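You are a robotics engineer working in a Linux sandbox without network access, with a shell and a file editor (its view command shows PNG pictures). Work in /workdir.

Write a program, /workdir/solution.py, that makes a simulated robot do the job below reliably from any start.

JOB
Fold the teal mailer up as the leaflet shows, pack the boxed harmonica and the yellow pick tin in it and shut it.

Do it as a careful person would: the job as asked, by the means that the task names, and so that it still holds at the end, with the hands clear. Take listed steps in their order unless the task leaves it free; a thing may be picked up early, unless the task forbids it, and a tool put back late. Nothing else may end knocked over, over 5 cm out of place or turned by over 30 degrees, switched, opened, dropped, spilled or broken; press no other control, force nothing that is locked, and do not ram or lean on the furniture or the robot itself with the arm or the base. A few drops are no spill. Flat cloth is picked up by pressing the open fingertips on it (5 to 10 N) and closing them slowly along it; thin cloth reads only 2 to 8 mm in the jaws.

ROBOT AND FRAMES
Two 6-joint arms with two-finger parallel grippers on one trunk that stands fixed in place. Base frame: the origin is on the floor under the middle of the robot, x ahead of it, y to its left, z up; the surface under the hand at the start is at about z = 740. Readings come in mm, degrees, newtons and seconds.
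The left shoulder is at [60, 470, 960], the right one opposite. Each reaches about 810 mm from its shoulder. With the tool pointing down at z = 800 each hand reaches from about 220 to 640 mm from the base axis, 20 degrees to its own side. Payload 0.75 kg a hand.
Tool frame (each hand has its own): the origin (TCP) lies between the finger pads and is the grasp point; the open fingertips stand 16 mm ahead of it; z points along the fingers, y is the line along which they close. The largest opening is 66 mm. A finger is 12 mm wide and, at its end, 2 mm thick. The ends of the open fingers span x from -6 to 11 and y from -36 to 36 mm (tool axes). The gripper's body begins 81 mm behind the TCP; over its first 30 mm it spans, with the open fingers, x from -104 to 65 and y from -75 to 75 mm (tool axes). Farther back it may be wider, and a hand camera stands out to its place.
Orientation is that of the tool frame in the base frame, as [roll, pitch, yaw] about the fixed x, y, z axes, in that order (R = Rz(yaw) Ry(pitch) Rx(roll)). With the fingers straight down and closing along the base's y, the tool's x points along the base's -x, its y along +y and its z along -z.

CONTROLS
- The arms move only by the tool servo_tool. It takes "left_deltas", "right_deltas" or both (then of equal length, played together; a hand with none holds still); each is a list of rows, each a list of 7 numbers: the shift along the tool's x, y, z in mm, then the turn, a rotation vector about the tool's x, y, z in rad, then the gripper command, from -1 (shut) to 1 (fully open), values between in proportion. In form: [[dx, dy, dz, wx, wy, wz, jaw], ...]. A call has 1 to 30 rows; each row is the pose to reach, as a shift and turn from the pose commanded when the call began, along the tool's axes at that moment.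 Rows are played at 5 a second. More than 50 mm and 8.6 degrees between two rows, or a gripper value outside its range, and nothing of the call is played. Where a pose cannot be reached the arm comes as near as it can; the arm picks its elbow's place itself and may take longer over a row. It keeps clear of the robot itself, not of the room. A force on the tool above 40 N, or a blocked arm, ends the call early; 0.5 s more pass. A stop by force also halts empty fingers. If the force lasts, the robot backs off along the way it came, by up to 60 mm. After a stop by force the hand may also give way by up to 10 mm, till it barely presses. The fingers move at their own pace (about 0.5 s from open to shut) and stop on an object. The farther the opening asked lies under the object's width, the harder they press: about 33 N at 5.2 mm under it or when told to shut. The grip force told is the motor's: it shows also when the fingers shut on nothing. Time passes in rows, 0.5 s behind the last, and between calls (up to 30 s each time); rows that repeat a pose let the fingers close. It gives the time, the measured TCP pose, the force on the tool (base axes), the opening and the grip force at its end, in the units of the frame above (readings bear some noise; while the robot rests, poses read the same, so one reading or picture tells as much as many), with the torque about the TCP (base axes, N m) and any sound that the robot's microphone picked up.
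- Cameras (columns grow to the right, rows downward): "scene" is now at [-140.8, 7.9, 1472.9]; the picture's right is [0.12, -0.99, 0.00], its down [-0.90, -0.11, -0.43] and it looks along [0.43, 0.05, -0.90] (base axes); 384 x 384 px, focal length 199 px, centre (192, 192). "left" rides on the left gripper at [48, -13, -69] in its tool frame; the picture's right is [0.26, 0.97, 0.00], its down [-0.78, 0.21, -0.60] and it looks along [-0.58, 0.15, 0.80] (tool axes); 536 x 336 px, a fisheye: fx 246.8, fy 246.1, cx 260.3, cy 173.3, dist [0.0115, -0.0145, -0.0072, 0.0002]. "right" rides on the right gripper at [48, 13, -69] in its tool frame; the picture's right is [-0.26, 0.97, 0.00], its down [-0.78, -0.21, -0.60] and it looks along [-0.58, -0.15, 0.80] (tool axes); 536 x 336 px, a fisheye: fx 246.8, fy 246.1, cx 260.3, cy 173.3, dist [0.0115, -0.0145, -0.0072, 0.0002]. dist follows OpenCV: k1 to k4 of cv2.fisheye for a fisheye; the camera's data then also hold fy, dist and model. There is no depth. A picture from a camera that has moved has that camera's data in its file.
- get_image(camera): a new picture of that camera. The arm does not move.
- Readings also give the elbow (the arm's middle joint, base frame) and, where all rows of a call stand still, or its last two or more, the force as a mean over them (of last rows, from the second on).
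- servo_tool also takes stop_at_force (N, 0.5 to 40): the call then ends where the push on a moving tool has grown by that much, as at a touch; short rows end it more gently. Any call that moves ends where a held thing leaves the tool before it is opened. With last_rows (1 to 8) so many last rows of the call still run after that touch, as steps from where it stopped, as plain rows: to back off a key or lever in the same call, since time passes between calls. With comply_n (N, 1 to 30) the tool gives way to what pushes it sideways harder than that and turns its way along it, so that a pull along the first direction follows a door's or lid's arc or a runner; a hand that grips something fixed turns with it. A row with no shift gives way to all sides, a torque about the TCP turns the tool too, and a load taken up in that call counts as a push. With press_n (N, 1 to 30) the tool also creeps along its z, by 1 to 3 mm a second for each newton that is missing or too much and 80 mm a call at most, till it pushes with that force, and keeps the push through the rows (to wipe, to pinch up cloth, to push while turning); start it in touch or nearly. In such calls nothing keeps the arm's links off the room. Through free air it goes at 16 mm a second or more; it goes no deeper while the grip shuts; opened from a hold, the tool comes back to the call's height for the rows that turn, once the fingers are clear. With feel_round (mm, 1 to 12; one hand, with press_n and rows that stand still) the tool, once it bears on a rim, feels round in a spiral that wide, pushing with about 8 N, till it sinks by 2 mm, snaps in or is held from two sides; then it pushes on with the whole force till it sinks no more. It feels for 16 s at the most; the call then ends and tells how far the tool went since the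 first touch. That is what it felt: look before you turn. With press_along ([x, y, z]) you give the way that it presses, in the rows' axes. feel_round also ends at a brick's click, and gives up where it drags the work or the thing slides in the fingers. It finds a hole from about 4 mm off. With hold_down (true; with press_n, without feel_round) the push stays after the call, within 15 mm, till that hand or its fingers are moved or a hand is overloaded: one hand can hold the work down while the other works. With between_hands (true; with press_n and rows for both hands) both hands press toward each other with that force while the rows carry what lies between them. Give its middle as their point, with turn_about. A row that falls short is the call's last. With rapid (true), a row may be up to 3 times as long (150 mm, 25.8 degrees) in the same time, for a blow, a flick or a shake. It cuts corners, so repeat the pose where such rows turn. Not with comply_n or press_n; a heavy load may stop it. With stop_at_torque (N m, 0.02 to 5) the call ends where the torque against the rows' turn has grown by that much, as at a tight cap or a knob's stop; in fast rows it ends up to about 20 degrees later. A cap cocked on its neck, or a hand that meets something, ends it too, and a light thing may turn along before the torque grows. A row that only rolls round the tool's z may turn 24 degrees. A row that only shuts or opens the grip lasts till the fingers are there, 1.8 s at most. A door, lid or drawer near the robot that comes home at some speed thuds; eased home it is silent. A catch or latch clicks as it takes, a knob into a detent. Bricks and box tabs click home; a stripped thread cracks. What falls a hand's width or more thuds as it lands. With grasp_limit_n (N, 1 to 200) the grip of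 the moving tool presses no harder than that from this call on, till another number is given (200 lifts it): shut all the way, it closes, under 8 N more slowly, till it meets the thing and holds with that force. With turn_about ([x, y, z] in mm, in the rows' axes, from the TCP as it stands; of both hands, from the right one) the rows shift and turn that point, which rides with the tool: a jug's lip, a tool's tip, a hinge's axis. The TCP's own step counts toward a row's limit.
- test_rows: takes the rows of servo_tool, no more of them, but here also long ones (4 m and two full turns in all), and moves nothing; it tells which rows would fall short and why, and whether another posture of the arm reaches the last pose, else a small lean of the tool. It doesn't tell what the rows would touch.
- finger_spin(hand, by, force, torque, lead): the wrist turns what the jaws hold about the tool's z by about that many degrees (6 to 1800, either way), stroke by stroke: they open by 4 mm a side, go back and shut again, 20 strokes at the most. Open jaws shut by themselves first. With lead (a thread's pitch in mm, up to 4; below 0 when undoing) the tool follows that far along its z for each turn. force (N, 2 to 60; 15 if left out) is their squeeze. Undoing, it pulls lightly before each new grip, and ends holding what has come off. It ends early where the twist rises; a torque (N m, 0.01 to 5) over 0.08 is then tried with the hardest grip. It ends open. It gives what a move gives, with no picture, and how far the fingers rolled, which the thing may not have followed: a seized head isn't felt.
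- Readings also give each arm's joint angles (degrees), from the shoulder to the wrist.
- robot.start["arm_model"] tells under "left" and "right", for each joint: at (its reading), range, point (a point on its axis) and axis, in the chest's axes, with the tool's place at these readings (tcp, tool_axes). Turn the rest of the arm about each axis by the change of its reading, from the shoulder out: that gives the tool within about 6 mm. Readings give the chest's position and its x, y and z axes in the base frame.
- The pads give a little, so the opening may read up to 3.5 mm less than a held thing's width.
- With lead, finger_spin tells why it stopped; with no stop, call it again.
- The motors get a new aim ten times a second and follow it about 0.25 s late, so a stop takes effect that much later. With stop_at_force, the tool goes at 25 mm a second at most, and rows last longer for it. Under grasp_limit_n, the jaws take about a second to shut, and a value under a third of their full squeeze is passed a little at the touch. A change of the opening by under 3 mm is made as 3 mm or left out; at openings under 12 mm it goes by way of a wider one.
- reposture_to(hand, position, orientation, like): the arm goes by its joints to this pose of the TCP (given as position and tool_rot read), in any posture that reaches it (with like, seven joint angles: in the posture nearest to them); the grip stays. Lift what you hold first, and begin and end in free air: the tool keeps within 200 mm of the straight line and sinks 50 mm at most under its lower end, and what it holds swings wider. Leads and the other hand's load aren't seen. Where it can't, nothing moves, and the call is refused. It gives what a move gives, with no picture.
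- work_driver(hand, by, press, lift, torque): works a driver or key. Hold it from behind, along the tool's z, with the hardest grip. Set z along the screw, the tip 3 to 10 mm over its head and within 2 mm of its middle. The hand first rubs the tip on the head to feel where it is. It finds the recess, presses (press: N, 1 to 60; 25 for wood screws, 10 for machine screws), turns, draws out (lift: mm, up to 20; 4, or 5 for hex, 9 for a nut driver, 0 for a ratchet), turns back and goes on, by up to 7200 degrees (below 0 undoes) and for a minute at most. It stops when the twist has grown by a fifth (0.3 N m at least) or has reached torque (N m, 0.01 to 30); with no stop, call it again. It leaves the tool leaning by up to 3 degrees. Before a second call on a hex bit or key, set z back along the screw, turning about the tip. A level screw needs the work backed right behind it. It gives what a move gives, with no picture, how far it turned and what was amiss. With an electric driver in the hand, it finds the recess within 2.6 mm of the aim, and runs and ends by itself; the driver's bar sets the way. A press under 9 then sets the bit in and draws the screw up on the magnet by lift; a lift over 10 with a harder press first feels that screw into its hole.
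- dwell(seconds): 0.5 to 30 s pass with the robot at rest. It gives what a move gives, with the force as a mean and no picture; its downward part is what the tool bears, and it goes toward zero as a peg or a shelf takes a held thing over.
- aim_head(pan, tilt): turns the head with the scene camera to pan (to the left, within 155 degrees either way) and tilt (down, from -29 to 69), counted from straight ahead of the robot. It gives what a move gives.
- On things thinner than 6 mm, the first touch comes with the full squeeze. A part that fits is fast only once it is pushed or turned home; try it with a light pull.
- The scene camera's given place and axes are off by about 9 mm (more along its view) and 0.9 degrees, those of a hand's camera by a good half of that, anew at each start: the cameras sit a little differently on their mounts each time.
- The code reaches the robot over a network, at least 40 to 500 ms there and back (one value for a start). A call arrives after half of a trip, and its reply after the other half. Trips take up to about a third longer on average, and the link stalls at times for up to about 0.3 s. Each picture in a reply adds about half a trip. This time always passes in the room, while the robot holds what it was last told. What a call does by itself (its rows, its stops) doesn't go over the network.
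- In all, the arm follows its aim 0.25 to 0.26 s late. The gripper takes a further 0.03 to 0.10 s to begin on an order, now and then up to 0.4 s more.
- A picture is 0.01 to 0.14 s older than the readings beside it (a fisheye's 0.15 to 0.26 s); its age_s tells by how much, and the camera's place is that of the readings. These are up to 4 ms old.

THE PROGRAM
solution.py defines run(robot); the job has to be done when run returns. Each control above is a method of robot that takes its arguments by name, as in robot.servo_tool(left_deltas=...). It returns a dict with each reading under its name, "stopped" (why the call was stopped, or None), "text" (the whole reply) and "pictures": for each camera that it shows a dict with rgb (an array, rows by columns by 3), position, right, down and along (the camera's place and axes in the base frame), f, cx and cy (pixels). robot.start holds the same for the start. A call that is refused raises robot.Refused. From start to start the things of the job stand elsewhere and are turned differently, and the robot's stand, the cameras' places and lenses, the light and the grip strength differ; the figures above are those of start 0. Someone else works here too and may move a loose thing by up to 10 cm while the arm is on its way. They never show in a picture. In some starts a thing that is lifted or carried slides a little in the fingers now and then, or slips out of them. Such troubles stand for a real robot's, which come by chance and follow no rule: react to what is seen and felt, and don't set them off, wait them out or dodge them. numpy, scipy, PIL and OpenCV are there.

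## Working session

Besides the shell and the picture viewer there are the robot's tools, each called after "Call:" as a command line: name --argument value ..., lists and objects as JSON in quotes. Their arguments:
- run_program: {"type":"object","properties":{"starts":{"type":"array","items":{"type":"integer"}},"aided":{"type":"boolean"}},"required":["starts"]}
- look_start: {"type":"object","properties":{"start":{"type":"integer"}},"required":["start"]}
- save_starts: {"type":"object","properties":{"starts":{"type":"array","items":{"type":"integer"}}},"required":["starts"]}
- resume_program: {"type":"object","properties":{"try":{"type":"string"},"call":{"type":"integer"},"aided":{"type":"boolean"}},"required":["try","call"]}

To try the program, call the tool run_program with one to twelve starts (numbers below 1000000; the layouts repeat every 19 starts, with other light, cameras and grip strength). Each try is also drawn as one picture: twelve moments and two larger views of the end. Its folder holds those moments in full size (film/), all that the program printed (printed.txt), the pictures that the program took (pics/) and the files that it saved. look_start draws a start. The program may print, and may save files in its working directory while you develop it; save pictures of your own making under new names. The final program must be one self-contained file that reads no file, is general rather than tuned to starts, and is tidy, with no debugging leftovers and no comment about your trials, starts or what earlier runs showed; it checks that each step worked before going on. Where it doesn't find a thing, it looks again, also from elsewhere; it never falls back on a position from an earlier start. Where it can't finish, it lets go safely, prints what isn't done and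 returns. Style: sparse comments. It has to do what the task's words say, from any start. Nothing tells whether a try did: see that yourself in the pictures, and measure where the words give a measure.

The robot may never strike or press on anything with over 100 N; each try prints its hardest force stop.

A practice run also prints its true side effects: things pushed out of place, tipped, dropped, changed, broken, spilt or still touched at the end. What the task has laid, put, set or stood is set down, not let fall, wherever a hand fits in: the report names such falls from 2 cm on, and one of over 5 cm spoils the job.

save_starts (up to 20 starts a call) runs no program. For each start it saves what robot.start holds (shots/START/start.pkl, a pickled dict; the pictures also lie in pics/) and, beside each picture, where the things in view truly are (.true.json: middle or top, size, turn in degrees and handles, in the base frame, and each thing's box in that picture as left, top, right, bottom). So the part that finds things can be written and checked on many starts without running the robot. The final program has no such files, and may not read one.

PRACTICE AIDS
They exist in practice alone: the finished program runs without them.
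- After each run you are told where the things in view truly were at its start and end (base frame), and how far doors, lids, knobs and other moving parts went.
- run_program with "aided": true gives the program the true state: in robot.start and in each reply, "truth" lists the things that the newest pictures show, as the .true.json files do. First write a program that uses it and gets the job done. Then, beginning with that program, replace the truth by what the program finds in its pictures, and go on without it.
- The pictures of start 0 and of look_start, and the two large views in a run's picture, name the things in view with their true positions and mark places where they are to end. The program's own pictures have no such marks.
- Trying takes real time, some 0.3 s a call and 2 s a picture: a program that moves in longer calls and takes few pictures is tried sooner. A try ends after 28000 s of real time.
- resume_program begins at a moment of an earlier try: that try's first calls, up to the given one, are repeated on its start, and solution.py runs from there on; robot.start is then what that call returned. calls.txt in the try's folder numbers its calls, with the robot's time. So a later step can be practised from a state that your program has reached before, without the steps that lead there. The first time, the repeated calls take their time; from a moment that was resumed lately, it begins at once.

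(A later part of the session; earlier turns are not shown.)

Call:
run_program --starts '[48,49,50,51,52,53,54,55,56,57]'

```text
start 48: the program ran to its end; ended at 1230 s after 558 calls; force stops 0; side effects: none; picture: runs/077_start48/film.png
truly, at the start (base frame, mm): teal mailer middle [326.0, 68.0, 741.0], turned -118.0 degrees; boxed harmonica middle [436.0, 355.0, 750.0], turned -21.0 degrees; teal mailer inside top [330.0, 66.0, 743.0], turned -118.0 degrees; yellow pick tin middle [335.0, -280.0, 748.0], turned -90.0 degrees; teal mailer left inner wall middle [414.0, 231.0, 741.0], turned to 0.0 degrees (shut 90.0, open 0.0); teal mailer left wall top middle [398.0, 202.0, 741.0], turned to 0.0 degrees (shut 90.0, open 0.0); teal mailer left outer wall middle [382.0, 172.0, 741.0], turned to -0.0 degrees (shut 90.0, open 0.0); teal mailer right back ear middle [347.0, -67.0, 741.0], turned to 0.0 degrees (shut 90.0, open 0.0); teal mailer left front ear middle [305.0, 202.0, 741.0], turned to -0.0 degrees (shut 90.0, open 0.0); teal mailer right wall top middle [254.0, -67.0, 741.0], turned to 0.0 degrees (shut 90.0, open 0.0); teal mailer right lid wing middle [426.0, -99.0, 741.0], turned to 0.0 degrees (shut 90.0, open 0.0); teal mailer right outer wall middle [270.0, -37.0, 741.0], turned to -0.0 degrees (shut 90.0, open 0.0); teal mailer right inner wall middle [238.0, -96.0, 741.0], turned to 0.0 degrees (shut 90.0, open 0.0); teal mailer left back ear middle [450.0, 124.0, 741.0], turned to 0.0 degrees (shut 90.0, open 0.0); teal mailer back wall middle [400.0, 28.0, 741.0], turned to -0.0 degrees (shut 90.0, open 0.0); teal mailer lid middle [473.0, -11.0, 741.0], turned to -0.0 degrees (shut 90.0, open 0.0)
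truly, at the end (base frame, mm): teal mailer right wall top middle [256.0, -101.0, 802.0], turned to 93.7 degrees (shut 90.0, open 0.0); teal mailer right outer wall middle [254.0, -103.0, 772.0], turned to 89.6 degrees (shut 90.0, open 0.0); teal mailer right lid wing middle [262.0, -93.0, 778.0], turned to 92.9 degrees (shut 90.0, open 0.0); teal mailer right inner wall middle [258.0, -97.0, 772.0], turned to 85.7 degrees (shut 90.0, open 0.0); teal mailer left wall top middle [347.0, 44.0, 802.0], turned to 93.0 degrees (shut 90.0, open 0.0); teal mailer back wall middle [346.0, -57.0, 772.0], turned to 91.2 degrees (shut 90.0, open 0.0); teal mailer lid middle [302.0, -29.0, 800.0], turned to 91.3 degrees (shut 90.0, open 0.0); teal mailer left outer wall middle [349.0, 46.0, 772.0], turned to 89.6 degrees (shut 90.0, open 0.0); teal mailer left inner wall middle [345.0, 40.0, 772.0], turned to 86.3 degrees (shut 90.0, open 0.0); orange t-shirt middle [556.0, -435.0, 776.0], its own corners (two of the hem, then the upper outer ends) [[560.0, -514.0, 745.0], [552.0, -442.0, 745.0], [654.0, -386.0, 745.0], [479.0, -490.0, 745.0]], the middle of its top edge [579.0, -351.0, 749.0], 20% lying open; shirt basket middle [565.0, -438.0, 785.0], turned 0.0 degrees; teal mailer front wall middle [256.0, 0.0, 772.0], turned to 89.2 degrees (shut 90.0, open 0.0)
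truly, parts that move: teal mailer left inner wall turns from 90 (shut) to 0 (open) degrees: 0 at the start, -0.1 to 107.1 on the way, 86.3 at the end; teal mailer left wall top turns from 90 (shut) to 0 (open) degrees: 0 at the start, 0 to 98.3 on the way, 93 at the end; teal mailer left outer wall turns from 90 (shut) to 0 (open) degrees: -0 at the start, -1.1 to 90.4 on the way, 89.6 at the end; teal mailer right back ear turns from 90 (shut) to 0 (open) degrees: 0 at the start, -31.7 to 148.6 on the way, 89.5 at the end; teal mailer left front ear turns from 90 (shut) to 0 (open) degrees: -0 at the start, -28.7 to 137.8 on the way, 89.5 at the end; teal mailer right wall top turns from 90 (shut) to 0 (open) degrees: 0 at the start, 0 to 98.1 on the way, 93.7 at the end; teal mailer right lid wing turns from 90 (shut) to 0 (open) degrees: 0 at the start, 0 to 158.4 on the way, 92.9 at the end; teal mailer right outer wall turns from 90 (shut) to 0 (open) degrees: -0 at the start, -0 to 90.5 on the way, 89.6 at the end
The mailer is folded, packed and shut.

start 49: the program ran to its end; ended at 1345 s after 609 calls; force stops 0; side effects: none; picture: runs/077_start49/film.png
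truly, at the start (base frame, mm): teal mailer middle [294.0, 60.0, 741.0], turned -116.0 degrees; boxed harmonica middle [409.0, 393.0, 750.0], turned -159.0 degrees; teal mailer inside top [297.0, 59.0, 743.0], turned -116.0 degrees; yellow pick tin middle [335.0, -280.0, 748.0], turned -90.0 degrees; teal mailer left inner wall middle [377.0, 227.0, 741.0], turned to 0.0 degrees (shut 90.0, open 0.0); teal mailer left wall top middle [362.0, 197.0, 741.0], turned to 0.0 degrees (shut 90.0, open 0.0); teal mailer left outer wall middle [347.0, 167.0, 741.0], turned to -0.0 degrees (shut 90.0, open 0.0); teal mailer right outer wall middle [241.0, -46.0, 741.0], turned to -0.0 degrees (shut 90.0, open 0.0); teal mailer right back ear middle [319.0, -74.0, 741.0], turned to 0.0 degrees (shut 90.0, open 0.0); teal mailer right wall top middle [226.0, -76.0, 741.0], turned to 0.0 degrees (shut 90.0, open 0.0); teal mailer left back ear middle [416.0, 121.0, 741.0], turned to 0.0 degrees (shut 90.0, open 0.0); teal mailer right inner wall middle [211.0, -106.0, 741.0], turned to 0.0 degrees (shut 90.0, open 0.0); teal mailer left front ear middle [268.0, 194.0, 741.0], turned to -0.0 degrees (shut 90.0, open 0.0); teal mailer back wall middle [369.0, 23.0, 741.0], turned to -0.0 degrees (shut 90.0, open 0.0); teal mailer right front ear middle [171.0, 0.0, 741.0], turned to -0.0 degrees (shut 90.0, open 0.0); teal mailer right lid wing middle [399.0, -103.0, 741.0], turned to 0.0 degrees (shut 90.0, open 0.0)
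truly, at the end (base frame, mm): teal mailer right wall top middle [254.0, -104.0, 802.0], turned to 93.6 degrees (shut 90.0, open 0.0); teal mailer right outer wall middle [253.0, -106.0, 772.0], turned to 89.6 degrees (shut 90.0, open 0.0); teal mailer right lid wing middle [260.0, -96.0, 778.0], turned to 94.0 degrees (shut 90.0, open 0.0); teal mailer right inner wall middle [256.0, -100.0, 772.0], turned to 85.7 degrees (shut 90.0, open 0.0); teal mailer left wall top middle [339.0, 44.0, 802.0], turned to 92.1 degrees (shut 90.0, open 0.0); teal mailer back wall middle [342.0, -56.0, 772.0], turned to 91.2 degrees (shut 90.0, open 0.0); teal mailer lid middle [297.0, -30.0, 800.0], turned to 91.3 degrees (shut 90.0, open 0.0); teal mailer left outer wall middle [341.0, 47.0, 772.0], turned to 89.6 degrees (shut 90.0, open 0.0); teal mailer left inner wall middle [337.0, 41.0, 772.0], turned to 87.2 degrees (shut 90.0, open 0.0); orange t-shirt middle [556.0, -435.0, 776.0], its own corners (two of the hem, then the upper outer ends) [[560.0, -514.0, 745.0], [552.0, -442.0, 745.0], [654.0, -386.0, 745.0], [479.0, -490.0, 745.0]], the middle of its top edge [579.0, -351.0, 749.0], 20% lying open; shirt basket middle [565.0, -438.0, 785.0], turned 0.0 degrees; teal mailer front wall middle [250.0, -3.0, 772.0], turned to 89.2 degrees (shut 90.0, open 0.0)
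truly, parts that move: teal mailer left inner wall turns from 90 (shut) to 0 (open) degrees: 0 at the start, 0 to 105 on the way, 87.2 at the end; teal mailer left wall top turns from 90 (shut) to 0 (open) degrees: 0 at the start, 0 to 99.4 on the way, 92.1 at the end; teal mailer left outer wall turns from 90 (shut) to 0 (open) degrees: -0 at the start, -0.5 to 90.4 on the way, 89.6 at the end; teal mailer right outer wall turns from 90 (shut) to 0 (open) degrees: -0 at the start, -0 to 90.5 on the way, 89.6 at the end; teal mailer right back ear turns from 90 (shut) to 0 (open) degrees: 0 at the start, -33.1 to 148.9 on the way, 89.5 at the end; teal mailer right wall top turns from 90 (shut) to 0 (open) degrees: 0 at the start, 0 to 98.1 on the way, 93.6 at the end; teal mailer left back ear turns from 90 (shut) to 0 (open) degrees: 0 at the start, -25 to 147.3 on the way, 89.5 at the end; teal mailer right inner wall turns from 90 (shut) to 0 (open) degrees: 0 at the start, 0 to 110.1 on the way, 85.7 at the end
Trying to pack the pick tin: the pick tin is not in the jaws
The mailer is folded, packed and shut.

start 50: the program ran to its end; ended at 1403 s after 669 calls; force stops 1, the hardest at 40 N; side effects: none; picture: runs/077_start50/film.png
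truly, at the start (base frame, mm): teal mailer middle [342.0, -42.0, 741.0], turned -57.0 degrees; boxed harmonica middle [428.0, 423.0, 750.0], turned 67.0 degrees; teal mailer inside top [345.0, -40.0, 743.0], turned -57.0 degrees; yellow pick tin middle [335.0, -280.0, 748.0], turned -90.0 degrees; teal mailer left back ear middle [353.0, 93.0, 741.0], turned to 0.0 degrees (shut 90.0, open 0.0); teal mailer left wall top middle [259.0, 86.0, 741.0], turned to 0.0 degrees (shut 90.0, open 0.0); teal mailer left outer wall middle [278.0, 58.0, 741.0], turned to -0.0 degrees (shut 90.0, open 0.0); teal mailer left inner wall middle [241.0, 114.0, 741.0], turned to 0.0 degrees (shut 90.0, open 0.0); teal mailer left lid wing middle [429.0, 131.0, 741.0], turned to 0.0 degrees (shut 90.0, open 0.0); teal mailer front wall middle [271.0, -87.0, 741.0], turned to 0.0 degrees (shut 90.0, open 0.0); teal mailer right front ear middle [331.0, -178.0, 741.0], turned to -0.0 degrees (shut 90.0, open 0.0); teal mailer right outer wall middle [406.0, -143.0, 741.0], turned to -0.0 degrees (shut 90.0, open 0.0); teal mailer back wall middle [413.0, 3.0, 741.0], turned to -0.0 degrees (shut 90.0, open 0.0); teal mailer right wall top middle [424.0, -171.0, 741.0], turned to 0.0 degrees (shut 90.0, open 0.0); teal mailer lid middle [482.0, 47.0, 741.0], turned to -0.0 degrees (shut 90.0, open 0.0); teal mailer left front ear middle [214.0, 4.0, 741.0], turned to -0.0 degrees (shut 90.0, open 0.0)
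truly, at the end (base frame, mm): teal mailer middle [355.0, -245.0, 741.0], turned -94.0 degrees; teal mailer tuck flap middle [306.0, -241.0, 865.0], turned to 56.1 degrees (shut 90.0, open 0.0); teal mailer lid middle [370.0, -246.0, 837.0], turned to 48.1 degrees (shut 90.0, open 0.0); teal mailer right lid wing middle [350.0, -320.0, 821.0], turned to 94.5 degrees (shut 90.0, open 0.0); teal mailer right wall top middle [349.0, -330.0, 802.0], turned to 91.0 degrees (shut 90.0, open 0.0); teal mailer left lid wing middle [361.0, -170.0, 821.0], turned to 94.4 degrees (shut 90.0, open 0.0); teal mailer right inner wall middle [349.0, -326.0, 772.0], turned to 88.3 degrees (shut 90.0, open 0.0); teal mailer right outer wall middle [349.0, -333.0, 772.0], turned to 89.5 degrees (shut 90.0, open 0.0); teal mailer front wall middle [302.0, -241.0, 772.0], turned to 90.6 degrees (shut 90.0, open 0.0); teal mailer left wall top middle [362.0, -160.0, 803.0], turned to 89.4 degrees (shut 90.0, open 0.0); teal mailer back wall middle [409.0, -249.0, 772.0], turned to 89.9 degrees (shut 90.0, open 0.0); teal mailer left outer wall middle [362.0, -156.0, 772.0], turned to 89.5 degrees (shut 90.0, open 0.0); orange t-shirt middle [556.0, -435.0, 776.0], its own corners (two of the hem, then the upper outer ends) [[560.0, -514.0, 745.0], [552.0, -442.0, 745.0], [654.0, -386.0, 745.0], [479.0, -490.0, 745.0]], the middle of its top edge [579.0, -351.0, 749.0], 20% lying open; shirt basket middle [565.0, -438.0, 785.0], turned 0.0 degrees
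truly, parts that move: teal mailer left back ear turns from 90 (shut) to 0 (open) degrees: 0 at the start, -33.6 to 142.1 on the way, 89.5 at the end; teal mailer left wall top turns from 90 (shut) to 0 (open) degrees: 0 at the start, 0 to 99.3 on the way, 89.4 at the end; teal mailer left outer wall turns from 90 (shut) to 0 (open) degrees: -0 at the start, -0 to 90.4 on the way, 89.5 at the end; teal mailer left inner wall turns from 90 (shut) to 0 (open) degrees: 0 at the start, 0 to 108.2 on the way, 90 at the end; teal mailer left lid wing turns from 90 (shut) to 0 (open) degrees: 0 at the start, 0 to 161.2 on the way, 94.4 at the end; teal mailer front wall turns from 90 (shut) to 0 (open) degrees: 0 at the start, 0 to 146.7 on the way, 90.6 at the end; teal mailer right front ear turns from 90 (shut) to 0 (open) degrees: -0 at the start, -27.9 to 154.5 on the way, 89.5 at the end; teal mailer right outer wall turns from 90 (shut) to 0 (open) degrees: -0 at the start, -0 to 90.5 on the way, 89.5 at the end
Trying to shut the lid: stopped in row 3 (left hand): the force on the tool passed its limit at 40 N (the readings are from after the stop); the commanded pose is now the measured one
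Trying to shut the lid: the side wall is not in the jaws
Trying to shut the lid: the side wall is not in the jaws
Trying to shut the lid: the side wall is not in the jaws
Trying to shut the lid: a path is out of reach
Trying to shut the lid: a pose is out of reach
Not done: shut the lid

start 51: the program ran to its end; ended at 1428 s after 555 calls; force stops 0; side effects: none; picture: runs/077_start51/film.png
truly, at the start (base frame, mm): teal mailer middle [266.0, -2.0, 741.0], turned -62.0 degrees; boxed harmonica middle [427.0, 320.0, 750.0], turned -81.0 degrees; teal mailer inside top [270.0, 0.0, 743.0], turned -62.0 degrees; yellow pick tin middle [335.0, -280.0, 748.0], turned -90.0 degrees; teal mailer left lid wing middle [367.0, 165.0, 741.0], turned to 0.0 degrees (shut 90.0, open 0.0); teal mailer left back ear middle [288.0, 133.0, 741.0], turned to 0.0 degrees (shut 90.0, open 0.0); teal mailer lid middle [413.0, 77.0, 741.0], turned to -0.0 degrees (shut 90.0, open 0.0); teal mailer tuck flap middle [483.0, 114.0, 741.0], turned to -0.0 degrees (shut 90.0, open 0.0); teal mailer back wall middle [341.0, 38.0, 741.0], turned to -0.0 degrees (shut 90.0, open 0.0); teal mailer left outer wall middle [210.0, 103.0, 741.0], turned to -0.0 degrees (shut 90.0, open 0.0); teal mailer left wall top middle [194.0, 133.0, 741.0], turned to 0.0 degrees (shut 90.0, open 0.0); teal mailer left inner wall middle [179.0, 163.0, 741.0], turned to 0.0 degrees (shut 90.0, open 0.0); teal mailer right lid wing middle [460.0, -11.0, 741.0], turned to 0.0 degrees (shut 90.0, open 0.0); teal mailer right outer wall middle [323.0, -106.0, 741.0], turned to -0.0 degrees (shut 90.0, open 0.0); teal mailer right front ear middle [245.0, -136.0, 741.0], turned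 to -0.0 degrees (shut 90.0, open 0.0); teal mailer right wall top middle [338.0, -136.0, 741.0], turned to 0.0 degrees (shut 90.0, open 0.0)
truly, at the end (base frame, mm): teal mailer right wall top middle [258.0, -105.0, 803.0], turned to 89.3 degrees (shut 90.0, open 0.0); teal mailer right outer wall middle [257.0, -108.0, 772.0], turned to 89.5 degrees (shut 90.0, open 0.0); teal mailer right lid wing middle [264.0, -96.0, 778.0], turned to 95.6 degrees (shut 90.0, open 0.0); teal mailer right inner wall middle [260.0, -101.0, 773.0], turned to 90.0 degrees (shut 90.0, open 0.0); teal mailer left wall top middle [339.0, 45.0, 803.0], turned to 84.9 degrees (shut 90.0, open 0.0); teal mailer back wall middle [345.0, -55.0, 772.0], turned to 91.1 degrees (shut 90.0, open 0.0); teal mailer lid middle [299.0, -30.0, 800.0], turned to 91.4 degrees (shut 90.0, open 0.0); teal mailer left outer wall middle [341.0, 48.0, 772.0], turned to 89.6 degrees (shut 90.0, open 0.0); teal mailer left inner wall middle [338.0, 42.0, 773.0], turned to 94.4 degrees (shut 90.0, open 0.0); orange t-shirt middle [556.0, -435.0, 776.0], its own corners (two of the hem, then the upper outer ends) [[560.0, -514.0, 745.0], [552.0, -442.0, 745.0], [654.0, -386.0, 745.0], [479.0, -490.0, 745.0]], the middle of its top edge [579.0, -351.0, 749.0], 20% lying open; shirt basket middle [565.0, -438.0, 785.0], turned 0.0 degrees; teal mailer front wall middle [251.0, -4.0, 772.0], turned to 89.2 degrees (shut 90.0, open 0.0)
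truly, parts that move: teal mailer left lid wing turns from 90 (shut) to 0 (open) degrees: 0 at the start, -0.4 to 162.4 on the way, 95.6 at the end; teal mailer left back ear turns from 90 (shut) to 0 (open) degrees: 0 at the start, -32.6 to 146.6 on the way, 89.5 at the end; teal mailer lid turns from 90 (shut) to 0 (open) degrees: -0 at the start, -31.7 to 91.4 on the way, 91.4 at the end; teal mailer tuck flap turns from 90 (shut) to 0 (open) degrees: -0 at the start, -0 to 116 on the way, 88.2 at the end; teal mailer back wall turns from 90 (shut) to 0 (open) degrees: -0 at the start, -0 to 146.3 on the way, 91.1 at the end; teal mailer left outer wall turns from 90 (shut) to 0 (open) degrees: -0 at the start, -0 to 90.4 on the way, 89.6 at the end; teal mailer left wall top turns from 90 (shut) to 0 (open) degrees: 0 at the start, -0.1 to 99.3 on the way, 84.9 at the end; teal mailer left inner wall turns from 90 (shut) to 0 (open) degrees: 0 at the start, 0 to 108 on the way, 94.4 at the end
The mailer is folded, packed and shut.

start 52: the program ran to its end; ended at 1148 s after 532 calls; force stops 0; side effects: none; picture: runs/077_start52/film.png
truly, at the start (base frame, mm): teal mailer middle [242.0, -2.0, 741.0], turned -90.0 degrees; boxed harmonica middle [359.0, 405.0, 750.0], turned -111.0 degrees; teal mailer inside top [246.0, -2.0, 743.0], turned -90.0 degrees; yellow pick tin middle [285.0, -280.0, 748.0], turned -90.0 degrees; teal mailer right lid wing middle [409.0, -101.0, 741.0], turned to 0.0 degrees (shut 90.0, open 0.0); teal mailer right back ear middle [325.0, -110.0, 741.0], turned to 0.0 degrees (shut 90.0, open 0.0); teal mailer lid middle [409.0, -1.0, 741.0], turned to -0.0 degrees (shut 90.0, open 0.0); teal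 mailer back wall middle [327.0, -1.0, 741.0], turned to -0.0 degrees (shut 90.0, open 0.0); teal mailer right outer wall middle [243.0, -121.0, 741.0], turned to -0.0 degrees (shut 90.0, open 0.0); teal mailer right wall top middle [243.0, -154.0, 741.0], turned to 0.0 degrees (shut 90.0, open 0.0); teal mailer tuck flap middle [488.0, -1.0, 741.0], turned to -0.0 degrees (shut 90.0, open 0.0); teal mailer right inner wall middle [243.0, -188.0, 741.0], turned to 0.0 degrees (shut 90.0, open 0.0); teal mailer left back ear middle [325.0, 107.0, 741.0], turned to 0.0 degrees (shut 90.0, open 0.0); teal mailer left lid wing middle [409.0, 98.0, 741.0], turned to 0.0 degrees (shut 90.0, open 0.0); teal mailer left inner wall middle [242.0, 185.0, 741.0], turned to 0.0 degrees (shut 90.0, open 0.0); teal mailer left wall top middle [242.0, 151.0, 741.0], turned to 0.0 degrees (shut 90.0, open 0.0)
truly, at the end (base frame, mm): teal mailer right wall top middle [260.0, -107.0, 802.0], turned to 93.7 degrees (shut 90.0, open 0.0); teal mailer right outer wall middle [258.0, -110.0, 772.0], turned to 89.6 degrees (shut 90.0, open 0.0); teal mailer right lid wing middle [266.0, -99.0, 778.0], turned to 93.3 degrees (shut 90.0, open 0.0); teal mailer right inner wall middle [262.0, -104.0, 772.0], turned to 85.6 degrees (shut 90.0, open 0.0); orange t-shirt middle [506.0, -435.0, 776.0], its own corners (two of the hem, then the upper outer ends) [[510.0, -514.0, 745.0], [502.0, -442.0, 745.0], [604.0, -386.0, 745.0], [429.0, -490.0, 745.0]], the middle of its top edge [528.0, -351.0, 749.0], 20% lying open; teal mailer left wall top middle [347.0, 39.0, 802.0], turned to 91.4 degrees (shut 90.0, open 0.0); teal mailer back wall middle [349.0, -61.0, 772.0], turned to 91.2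 degrees (shut 90.0, open 0.0); teal mailer lid middle [304.0, -34.0, 800.0], turned to 91.3 degrees (shut 90.0, open 0.0); shirt basket middle [515.0, -438.0, 785.0], turned 0.0 degrees; teal mailer left outer wall middle [349.0, 42.0, 772.0], turned to 89.6 degrees (shut 90.0, open 0.0); teal mailer left inner wall middle [345.0, 36.0, 772.0], turned to 87.9 degrees (shut 90.0, open 0.0); teal mailer front wall middle [257.0, -6.0, 772.0], turned to 89.2 degrees (shut 90.0, open 0.0); mailer leaflet middle [687.0, 118.0, 873.0], turned -81.0 degrees
truly, parts that move: teal mailer right lid wing turns from 90 (shut) to 0 (open) degrees: 0 at the start, -0.5 to 159 on the way, 93.3 at the end; teal mailer right back ear turns from 90 (shut) to 0 (open) degrees: 0 at the start, -23.9 to 154.2 on the way, 89.5 at the end; teal mailer lid turns from 90 (shut) to 0 (open) degrees: -0 at the start, -29.3 to 91.3 on the way, 91.3 at the end; teal mailer back wall turns from 90 (shut) to 0 (open) degrees: -0 at the start, -0 to 146.5 on the way, 91.2 at the end; teal mailer right outer wall turns from 90 (shut) to 0 (open) degrees: -0 at the start, -0 to 90.5 on the way, 89.6 at the end; teal mailer right wall top turns from 90 (shut) to 0 (open) degrees: 0 at the start, 0 to 98 on the way, 93.7 at the end; teal mailer tuck flap turns from 90 (shut) to 0 (open) degrees: -0 at the start, -1 to 117.5 on the way, 88.3 at the end; teal mailer right inner wall turns from 90 (shut) to 0 (open) degrees: 0 at the start, 0 to 104.7 on the way, 85.6 at the end
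Trying to pack the harmonica: the harmonica has been moved
The mailer is folded, packed and shut.

start 53: the program ran to its end; ended at 1219 s after 478 calls; force stops 0; side effects: none; picture: runs/077_start53/film.png
truly, at the start (base frame, mm): teal mailer middle [339.0, -4.0, 741.0], turned -58.0 degrees; boxed harmonica middle [436.0, 314.0, 750.0], turned -29.0 degrees; teal mailer inside top [342.0, -2.0, 743.0], turned -58.0 degrees; yellow pick tin middle [335.0, -280.0, 748.0], turned -90.0 degrees; teal mailer left back ear middle [352.0, 132.0, 741.0], turned to 0.0 degrees (shut 90.0, open 0.0); teal mailer left lid wing middle [428.0, 168.0, 741.0], turned to 0.0 degrees (shut 90.0, open 0.0); teal mailer left wall top middle [258.0, 126.0, 741.0], turned to 0.0 degrees (shut 90.0, open 0.0); teal mailer left inner wall middle [240.0, 154.0, 741.0], turned to 0.0 degrees (shut 90.0, open 0.0); teal mailer left outer wall middle [276.0, 97.0, 741.0], turned to -0.0 degrees (shut 90.0, open 0.0); teal mailer lid middle [480.0, 84.0, 741.0], turned to -0.0 degrees (shut 90.0, open 0.0); teal mailer back wall middle [410.0, 40.0, 741.0], turned to -0.0 degrees (shut 90.0, open 0.0); teal mailer right front ear middle [326.0, -140.0, 741.0], turned to -0.0 degrees (shut 90.0, open 0.0); teal mailer tuck flap middle [547.0, 125.0, 741.0], turned to -0.0 degrees (shut 90.0, open 0.0); teal mailer right outer wall middle [402.0, -105.0, 741.0], turned to -0.0 degrees (shut 90.0, open 0.0); teal mailer right wall top middle [419.0, -134.0, 741.0], turned to 0.0 degrees (shut 90.0, open 0.0); teal mailer left front ear middle [211.0, 45.0, 741.0], turned to -0.0 degrees (shut 90.0, open 0.0)
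truly, at the end (base frame, mm): teal mailer right wall top middle [266.0, -106.0, 802.0], turned to 93.7 degrees (shut 90.0, open 0.0); teal mailer right outer wall middle [264.0, -109.0, 772.0], turned to 89.6 degrees (shut 90.0, open 0.0); teal mailer right lid wing middle [272.0, -98.0, 778.0], turned to 94.1 degrees (shut 90.0, open 0.0); teal mailer right inner wall middle [268.0, -103.0, 772.0], turned to 85.6 degrees (shut 90.0, open 0.0); teal mailer left wall top middle [351.0, 42.0, 802.0], turned to 92.5 degrees (shut 90.0, open 0.0); teal mailer back wall middle [354.0, -58.0, 772.0], turned to 91.2 degrees (shut 90.0, open 0.0); teal mailer lid middle [309.0, -32.0, 800.0], turned to 91.3 degrees (shut 90.0, open 0.0); teal mailer left outer wall middle [353.0, 45.0, 772.0], turned to 89.6 degrees (shut 90.0, open 0.0); teal mailer left inner wall middle [349.0, 38.0, 772.0], turned to 86.9 degrees (shut 90.0, open 0.0); orange t-shirt middle [556.0, -435.0, 776.0], its own corners (two of the hem, then the upper outer ends) [[560.0, -514.0, 745.0], [552.0, -442.0, 745.0], [654.0, -386.0, 745.0], [479.0, -490.0, 745.0]], the middle of its top edge [578.0, -351.0, 749.0], 20% lying open; shirt basket middle [565.0, -438.0, 785.0], turned 0.0 degrees; teal mailer front wall middle [262.0, -5.0, 772.0], turned to 89.2 degrees (shut 90.0, open 0.0)
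truly, parts that move: teal mailer left back ear turns from 90 (shut) to 0 (open) degrees: 0 at the start, -30 to 145 on the way, 89.5 at the end; teal mailer left lid wing turns from 90 (shut) to 0 (open) degrees: 0 at the start, -0.2 to 160.1 on the way, 94 at the end; teal mailer left wall top turns from 90 (shut) to 0 (open) degrees: 0 at the start, -0.4 to 99.3 on the way, 92.5 at the end; teal mailer left inner wall turns from 90 (shut) to 0 (open) degrees: 0 at the start, -0.1 to 110.6 on the way, 86.9 at the end; teal mailer left outer wall turns from 90 (shut) to 0 (open) degrees: -0 at the start, -2.7 to 90.4 on the way, 89.6 at the end; teal mailer lid turns from 90 (shut) to 0 (open) degrees: -0 at the start, -27.8 to 91.3 on the way, 91.3 at the end; teal mailer back wall turns from 90 (shut) to 0 (open) degrees: -0 at the start, -0 to 145.8 on the way, 91.2 at the end; teal mailer right front ear turns from 90 (shut) to 0 (open) degrees: -0 at the start, -25.7 to 139.7 on the way, 89.5 at the end
The mailer is folded, packed and shut.

start 54: the program ran to its end; ended at 1170 s after 504 calls; force stops 0; side effects: none; picture: runs/077_start54/film.png
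truly, at the start (base frame, mm): teal mailer middle [321.0, 17.0, 741.0], turned -124.0 degrees; boxed harmonica middle [373.0, 398.0, 750.0], turned -51.0 degrees; teal mailer inside top [324.0, 15.0, 743.0], turned -124.0 degrees; yellow pick tin middle [285.0, -280.0, 748.0], turned -90.0 degrees; teal mailer left inner wall middle [425.0, 172.0, 741.0], turned to 0.0 degrees (shut 90.0, open 0.0); teal mailer left wall top middle [406.0, 144.0, 741.0], turned to 0.0 degrees (shut 90.0, open 0.0); teal mailer left outer wall middle [387.0, 116.0, 741.0], turned to -0.0 degrees (shut 90.0, open 0.0); teal mailer left front ear middle [313.0, 153.0, 741.0], turned to -0.0 degrees (shut 90.0, open 0.0); teal mailer right outer wall middle [254.0, -82.0, 741.0], turned to -0.0 degrees (shut 90.0, open 0.0); teal mailer right wall top middle [235.0, -110.0, 741.0], turned to 0.0 degrees (shut 90.0, open 0.0); teal mailer right back ear middle [328.0, -119.0, 741.0], turned to 0.0 degrees (shut 90.0, open 0.0); teal mailer right inner wall middle [217.0, -137.0, 741.0], turned to 0.0 degrees (shut 90.0, open 0.0); teal mailer right front ear middle [191.0, -27.0, 741.0], turned to -0.0 degrees (shut 90.0, open 0.0); teal mailer left back ear middle [450.0, 61.0, 741.0], turned to 0.0 degrees (shut 90.0, open 0.0); teal mailer back wall middle [390.0, -30.0, 741.0], turned to -0.0 degrees (shut 90.0, open 0.0); teal mailer front wall middle [251.0, 64.0, 741.0], turned to 0.0 degrees (shut 90.0, open 0.0)
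truly, at the end (base frame, mm): teal mailer right wall top middle [252.0, -102.0, 802.0], turned to 93.3 degrees (shut 90.0, open 0.0); teal mailer right outer wall middle [251.0, -105.0, 772.0], turned to 89.6 degrees (shut 90.0, open 0.0); teal mailer right lid wing middle [258.0, -94.0, 778.0], turned to 94.6 degrees (shut 90.0, open 0.0); teal mailer right inner wall middle [254.0, -99.0, 772.0], turned to 86.1 degrees (shut 90.0, open 0.0); teal mailer left wall top middle [337.0, 45.0, 802.0], turned to 92.7 degrees (shut 90.0, open 0.0); orange t-shirt middle [506.0, -435.0, 776.0], its own corners (two of the hem, then the upper outer ends) [[510.0, -514.0, 745.0], [502.0, -442.0, 745.0], [604.0, -386.0, 745.0], [429.0, -490.0, 745.0]], the middle of its top edge [529.0, -351.0, 749.0], 20% lying open; teal mailer back wall middle [341.0, -55.0, 772.0], turned to 91.1 degrees (shut 90.0, open 0.0); shirt basket middle [515.0, -438.0, 785.0], turned 0.0 degrees; teal mailer lid middle [295.0, -29.0, 800.0], turned to 91.4 degrees (shut 90.0, open 0.0); teal mailer left outer wall middle [339.0, 48.0, 772.0], turned to 89.6 degrees (shut 90.0, open 0.0); teal mailer left inner wall middle [336.0, 42.0, 772.0], turned to 86.7 degrees (shut 90.0, open 0.0); teal mailer front wall middle [248.0, -1.0, 772.0], turned to 89.2 degrees (shut 90.0, open 0.0); mailer leaflet middle [688.0, 93.0, 873.0], turned -91.0 degrees
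truly, parts that move: teal mailer left inner wall turns from 90 (shut) to 0 (open) degrees: 0 at the start, 0 to 107.5 on the way, 86.7 at the end; teal mailer left wall top turns from 90 (shut) to 0 (open) degrees: 0 at the start, 0 to 99.4 on the way, 92.7 at the end; teal mailer left outer wall turns from 90 (shut) to 0 (open) degrees: -0 at the start, -1.2 to 90.4 on the way, 89.6 at the end; teal mailer left front ear turns from 90 (shut) to 0 (open) degrees: -0 at the start, -27.9 to 138.2 on the way, 89.5 at the end; teal mailer right outer wall turns from 90 (shut) to 0 (open) degrees: -0 at the start, -0 to 90.5 on the way, 89.6 at the end; teal mailer right wall top turns from 90 (shut) to 0 (open) degrees: 0 at the start, 0 to 98.3 on the way, 93.3 at the end; teal mailer right back ear turns from 90 (shut) to 0 (open) degrees: 0 at the start, -31.7 to 151.8 on the way, 89.5 at the end; teal mailer right inner wall turns from 90 (shut) to 0 (open) degrees: 0 at the start, 0 to 112.2 on the way, 86.1 at the end
The mailer is folded, packed and shut.

start 55: the program ran to its end; ended at 1077 s after 502 calls; force stops 0; side effects: none; picture: runs/077_start55/film.png
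truly, at the start (base frame, mm): teal mailer middle [295.0, 34.0, 741.0], turned -124.0 degrees; boxed harmonica middle [444.0, 325.0, 750.0], turned 128.0 degrees; teal mailer inside top [299.0, 32.0, 743.0], turned -124.0 degrees; yellow pick tin middle [335.0, -280.0, 748.0], turned -90.0 degrees; teal mailer left wall top middle [380.0, 161.0, 741.0], turned to 0.0 degrees (shut 90.0, open 0.0); teal mailer left inner wall middle [399.0, 189.0, 741.0], turned to 0.0 degrees (shut 90.0, open 0.0); teal mailer left outer wall middle [361.0, 133.0, 741.0], turned to -0.0 degrees (shut 90.0, open 0.0); teal mailer left front ear middle [287.0, 170.0, 741.0], turned to -0.0 degrees (shut 90.0, open 0.0); teal mailer left back ear middle [424.0, 78.0, 741.0], turned to 0.0 degrees (shut 90.0, open 0.0); teal mailer front wall middle [226.0, 80.0, 741.0], turned to 0.0 degrees (shut 90.0, open 0.0); teal mailer left lid wing middle [489.0, 24.0, 741.0], turned to 0.0 degrees (shut 90.0, open 0.0); teal mailer back wall middle [365.0, -13.0, 741.0], turned to -0.0 degrees (shut 90.0, open 0.0); teal mailer right back ear middle [304.0, -102.0, 741.0], turned to 0.0 degrees (shut 90.0, open 0.0); teal mailer lid middle [434.0, -59.0, 741.0], turned to -0.0 degrees (shut 90.0, open 0.0); teal mailer right wall top middle [210.0, -93.0, 741.0], turned to 0.0 degrees (shut 90.0, open 0.0); teal mailer right outer wall middle [229.0, -65.0, 741.0], turned to -0.0 degrees (shut 90.0, open 0.0)
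truly, at the end (base frame, mm): teal mailer right wall top middle [257.0, -109.0, 802.0], turned to 93.7 degrees (shut 90.0, open 0.0); teal mailer right outer wall middle [255.0, -112.0, 772.0], turned to 89.6 degrees (shut 90.0, open 0.0); teal mailer right lid wing middle [263.0, -101.0, 778.0], turned to 94.8 degrees (shut 90.0, open 0.0); teal mailer right inner wall middle [259.0, -106.0, 772.0], turned to 85.6 degrees (shut 90.0, open 0.0); teal mailer left wall top middle [344.0, 38.0, 802.0], turned to 93.0 degrees (shut 90.0, open 0.0); teal mailer back wall middle [346.0, -63.0, 772.0], turned to 91.2 degrees (shut 90.0, open 0.0); teal mailer lid middle [301.0, -36.0, 800.0], turned to 91.3 degrees (shut 90.0, open 0.0); teal mailer left outer wall middle [345.0, 40.0, 772.0], turned to 89.6 degrees (shut 90.0, open 0.0); teal mailer left inner wall middle [342.0, 34.0, 772.0], turned to 86.3 degrees (shut 90.0, open 0.0); orange t-shirt middle [556.0, -435.0, 776.0], its own corners (two of the hem, then the upper outer ends) [[560.0, -514.0, 745.0], [552.0, -442.0, 745.0], [654.0, -386.0, 745.0], [479.0, -490.0, 745.0]], the middle of its top edge [579.0, -351.0, 749.0], 20% lying open; shirt basket middle [565.0, -438.0, 785.0], turned 0.0 degrees; teal mailer front wall middle [254.0, -8.0, 772.0], turned to 89.2 degrees (shut 90.0, open 0.0)
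truly, parts that move: teal mailer left wall top turns from 90 (shut) to 0 (open) degrees: 0 at the start, 0 to 99.2 on the way, 93 at the end; teal mailer left inner wall turns from 90 (shut) to 0 (open) degrees: 0 at the start, 0 to 107.8 on the way, 86.3 at the end; teal mailer left outer wall turns from 90 (shut) to 0 (open) degrees: -0 at the start, -0 to 90.4 on the way, 89.6 at the end; teal mailer left front ear turns from 90 (shut) to 0 (open) degrees: -0 at the start, -28 to 138 on the way, 89.5 at the end; teal mailer left back ear turns from 90 (shut) to 0 (open) degrees: 0 at the start, -24.4 to 142.5 on the way, 89.5 at the end; teal mailer front wall turns from 90 (shut) to 0 (open) degrees: 0 at the start, 0 to 147.1 on the way, 89.2 at the end; teal mailer left lid wing turns from 90 (shut) to 0 (open) degrees: 0 at the start, -0.3 to 160.3 on the way, 93.9 at the end; teal mailer back wall turns from 90 (shut) to 0 (open) degrees: -0 at the start, -0 to 146.6 on the way, 91.2 at the end
The mailer is folded, packed and shut.

start 56: the program ran to its end; ended at 1054 s after 500 calls; force stops 0; side effects: none; picture: runs/077_start56/film.png
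truly, at the start (base frame, mm): teal mailer middle [321.0, 45.0, 741.0], turned -58.0 degrees; boxed harmonica middle [449.0, 335.0, 750.0], turned -115.0 degrees; teal mailer inside top [325.0, 48.0, 743.0], turned -58.0 degrees; yellow pick tin middle [335.0, -280.0, 748.0], turned -90.0 degrees; teal mailer right front ear middle [308.0, -90.0, 741.0], turned to -0.0 degrees (shut 90.0, open 0.0); teal mailer right outer wall middle [384.0, -56.0, 741.0], turned to -0.0 degrees (shut 90.0, open 0.0); teal mailer right wall top middle [402.0, -84.0, 741.0], turned to 0.0 degrees (shut 90.0, open 0.0); teal mailer left back ear middle [334.0, 181.0, 741.0], turned to 0.0 degrees (shut 90.0, open 0.0); teal mailer left lid wing middle [411.0, 218.0, 741.0], turned to 0.0 degrees (shut 90.0, open 0.0); teal mailer right inner wall middle [419.0, -113.0, 741.0], turned to 0.0 degrees (shut 90.0, open 0.0); teal mailer back wall middle [393.0, 90.0, 741.0], turned to -0.0 degrees (shut 90.0, open 0.0); teal mailer lid middle [463.0, 133.0, 741.0], turned to -0.0 degrees (shut 90.0, open 0.0); teal mailer front wall middle [250.0, 1.0, 741.0], turned to 0.0 degrees (shut 90.0, open 0.0); teal mailer left outer wall middle [259.0, 147.0, 741.0], turned to -0.0 degrees (shut 90.0, open 0.0); teal mailer right back ear middle [449.0, -3.0, 741.0], turned to 0.0 degrees (shut 90.0, open 0.0); teal mailer left wall top middle [241.0, 175.0, 741.0], turned to 0.0 degrees (shut 90.0, open 0.0)
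truly, at the end (base frame, mm): teal mailer right wall top middle [257.0, -105.0, 802.0], turned to 92.3 degrees (shut 90.0, open 0.0); teal mailer right outer wall middle [255.0, -108.0, 772.0], turned to 89.6 degrees (shut 90.0, open 0.0); teal mailer right lid wing middle [262.0, -97.0, 778.0], turned to 93.7 degrees (shut 90.0, open 0.0); teal mailer right inner wall middle [258.0, -102.0, 772.0], turned to 87.0 degrees (shut 90.0, open 0.0); teal mailer left wall top middle [341.0, 43.0, 802.0], turned to 92.6 degrees (shut 90.0, open 0.0); teal mailer back wall middle [345.0, -57.0, 772.0], turned to 91.1 degrees (shut 90.0, open 0.0); teal mailer lid middle [299.0, -31.0, 800.0], turned to 91.4 degrees (shut 90.0, open 0.0); teal mailer left outer wall middle [343.0, 46.0, 772.0], turned to 89.6 degrees (shut 90.0, open 0.0); teal mailer left inner wall middle [339.0, 39.0, 772.0], turned to 86.7 degrees (shut 90.0, open 0.0); orange t-shirt middle [556.0, -435.0, 776.0], its own corners (two of the hem, then the upper outer ends) [[560.0, -514.0, 745.0], [552.0, -442.0, 745.0], [654.0, -386.0, 745.0], [479.0, -490.0, 745.0]], the middle of its top edge [579.0, -351.0, 749.0], 20% lying open; shirt basket middle [565.0, -438.0, 785.0], turned 0.0 degrees; teal mailer front wall middle [252.0, -5.0, 772.0], turned to 89.3 degrees (shut 90.0, open 0.0)
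truly, parts that move: teal mailer right front ear turns from 90 (shut) to 0 (open) degrees: -0 at the start, -22.7 to 142.5 on the way, 89.5 at the end; teal mailer right outer wall turns from 90 (shut) to 0 (open) degrees: -0 at the start, -0.1 to 90.5 on the way, 89.6 at the end; teal mailer right wall top turns from 90 (shut) to 0 (open) degrees: 0 at the start, 0 to 95.5 on the way, 92.3 at the end; teal mailer left back ear turns from 90 (shut) to 0 (open) degrees: 0 at the start, -31.1 to 146.1 on the way, 89.5 at the end; teal mailer left lid wing turns from 90 (shut) to 0 (open) degrees: 0 at the start, -1.3 to 162.2 on the way, 95.1 at the end; teal mailer right inner wall turns from 90 (shut) to 0 (open) degrees: 0 at the start, 0 to 106 on the way, 87 at the end; teal mailer back wall turns from 90 (shut) to 0 (open) degrees: -0 at the start, -0 to 146.2 on the way, 91.1 at the end; teal mailer lid turns from 90 (shut) to 0 (open) degrees: -0 at the start, -29.4 to 91.4 on the way, 91.4 at the end
The mailer is folded, packed and shut.

start 57: the program ran to its end; ended at 1158 s after 515 calls; force stops 0; side effects: none; picture: runs/077_start57/film.png
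truly, at the start (base frame, mm): teal mailer middle [289.0, 1.0, 741.0], turned -73.0 degrees; boxed harmonica middle [397.0, 306.0, 750.0], turned -37.0 degrees; teal mailer inside top [293.0, 2.0, 743.0], turned -73.0 degrees; yellow pick tin middle [335.0, -280.0, 748.0], turned -90.0 degrees; teal mailer right front ear middle [241.0, -127.0, 741.0], turned to -0.0 degrees (shut 90.0, open 0.0); teal mailer right outer wall middle [323.0, -113.0, 741.0], turned to -0.0 degrees (shut 90.0, open 0.0); teal mailer left outer wall middle [254.0, 114.0, 741.0], turned to -0.0 degrees (shut 90.0, open 0.0); teal mailer right wall top middle [333.0, -146.0, 741.0], turned to 0.0 degrees (shut 90.0, open 0.0); teal mailer left wall top middle [244.0, 147.0, 741.0], turned to 0.0 degrees (shut 90.0, open 0.0); teal mailer front wall middle [209.0, -24.0, 741.0], turned to 0.0 degrees (shut 90.0, open 0.0); teal mailer left back ear middle [336.0, 128.0, 741.0], turned to 0.0 degrees (shut 90.0, open 0.0); teal mailer left inner wall middle [235.0, 179.0, 741.0], turned to 0.0 degrees (shut 90.0, open 0.0); teal mailer right inner wall middle [343.0, -178.0, 741.0], turned to 0.0 degrees (shut 90.0, open 0.0); teal mailer left front ear middle [178.0, 80.0, 741.0], turned to -0.0 degrees (shut 90.0, open 0.0); teal mailer right back ear middle [399.0, -79.0, 741.0], turned to 0.0 degrees (shut 90.0, open 0.0); teal mailer back wall middle [369.0, 25.0, 741.0], turned to -0.0 degrees (shut 90.0, open 0.0)
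truly, at the end (base frame, mm): teal mailer right wall top middle [265.0, -100.0, 802.0], turned to 91.5 degrees (shut 90.0, open 0.0); teal mailer right outer wall middle [263.0, -103.0, 772.0], turned to 89.6 degrees (shut 90.0, open 0.0); teal mailer right lid wing middle [271.0, -93.0, 778.0], turned to 93.5 degrees (shut 90.0, open 0.0); teal mailer right inner wall middle [267.0, -97.0, 772.0], turned to 87.8 degrees (shut 90.0, open 0.0); teal mailer left wall top middle [352.0, 46.0, 802.0], turned to 93.2 degrees (shut 90.0, open 0.0); teal mailer back wall middle [354.0, -54.0, 772.0], turned to 91.2 degrees (shut 90.0, open 0.0); teal mailer lid middle [309.0, -27.0, 800.0], turned to 91.4 degrees (shut 90.0, open 0.0); teal mailer left outer wall middle [353.0, 49.0, 772.0], turned to 89.6 degrees (shut 90.0, open 0.0); teal mailer left inner wall middle [350.0, 43.0, 772.0], turned to 86.1 degrees (shut 90.0, open 0.0); orange t-shirt middle [556.0, -435.0, 776.0], its own corners (two of the hem, then the upper outer ends) [[560.0, -514.0, 745.0], [552.0, -442.0, 745.0], [654.0, -386.0, 745.0], [479.0, -490.0, 745.0]], the middle of its top edge [578.0, -351.0, 749.0], 20% lying open; shirt basket middle [565.0, -438.0, 785.0], turned 0.0 degrees; teal mailer front wall middle [262.0, 0.0, 772.0], turned to 89.2 degrees (shut 90.0, open 0.0)
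truly, parts that move: teal mailer right front ear turns from 90 (shut) to 0 (open) degrees: -0 at the start, -25 to 142.8 on the way, 89.5 at the end; teal mailer right outer wall turns from 90 (shut) to 0 (open) degrees: -0 at the start, -0.1 to 90.5 on the way, 89.6 at the end; teal mailer left outer wall turns from 90 (shut) to 0 (open) degrees: -0 at the start, -1.2 to 90.4 on the way, 89.6 at the end; teal mailer right wall top turns from 90 (shut) to 0 (open) degrees: 0 at the start, 0 to 97.5 on the way, 91.5 at the end; teal mailer left wall top turns from 90 (shut) to 0 (open) degrees: 0 at the start, 0 to 99.2 on the way, 93.2 at the end; teal mailer front wall turns from 90 (shut) to 0 (open) degrees: 0 at the start, 0 to 145.4 on the way, 89.2 at the end; teal mailer left back ear turns from 90 (shut) to 0 (open) degrees: 0 at the start, -31.3 to 150.8 on the way, 89.5 at the end; teal mailer left inner wall turns from 90 (shut) to 0 (open) degrees: 0 at the start, 0 to 107.7 on the way, 86.1 at the end
The mailer is folded, packed and shut.
```

View /workdir/runs/077_start50/film.png

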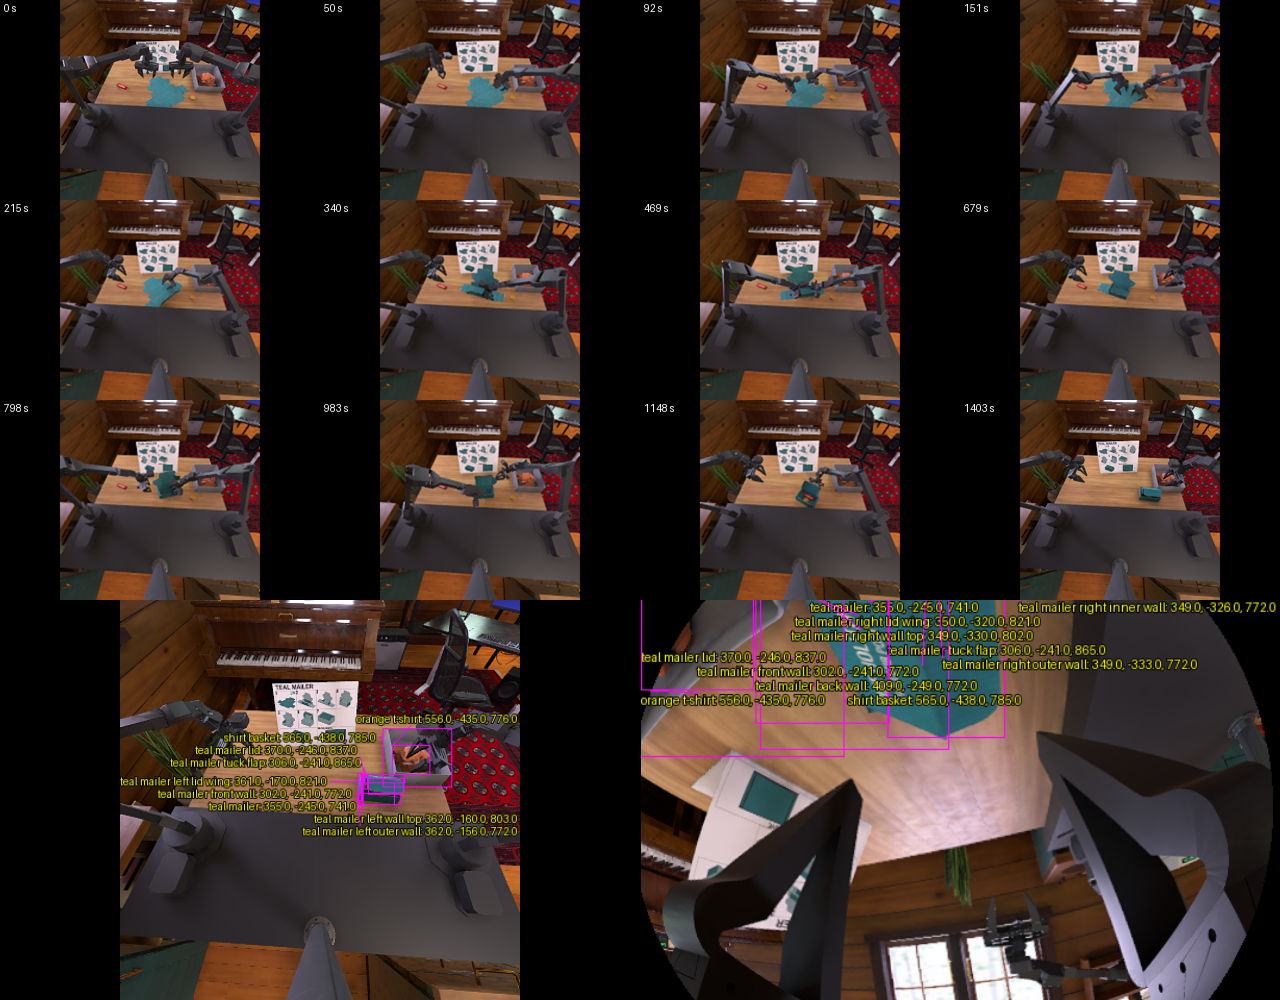

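```bash
cd /workdir; ls runs/077_start50 runs/077_start50/film; ls runs/077_start50/pics | grep -c png; ls runs/077_start50/pics | grep png | tail -50 | tr '\n' ' '; head -3 runs/077_start50/calls.txt | cut -c1-200; grep -n -i "stop" runs/077_start50/calls.txt | cut -c1-200 | head
```

```text
runs/077_start50:
calls.txt
film
film.png
pics
printed.txt
solution.py

runs/077_start50/film:
00_0s.png
01_50s.png
02_92s.png
03_151s.png
04_215s.png
05_340s.png
06_469s.png
07_679s.png
08_798s.png
09_983s.png
10_1148s.png
11_1403s.png
113
476_right.png 487_left.png 488_right.png 490_left.png 493_left.png 503_right.png 517_left.png 518_right.png 522_right.png 525_right.png 535_left.png 544_right.png 545_left.png 548_left.png 549_right.png 558_left.png 585_left.png 586_right.png 588_left.png 589_right.png 592_left.png 593_right.png 595_left.png 618_left.png 619_right.png 621_left.png 622_right.png 624_left.png 625_right.png 627_left.png 651_left.png 652_right.png 654_left.png 655_right.png 657_left.png 658_right.png 660_left.png 683_left.png 684_right.png 687_left.png 688_right.png 690_left.png 691_right.png 693_left.png 711_left.png 712_right.png 714_left.png 715_right.png 717_left.png 718_right.png 1 0.2 s get_image
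2 4.3 s servo_tool
3 7.5 s servo_tool
```

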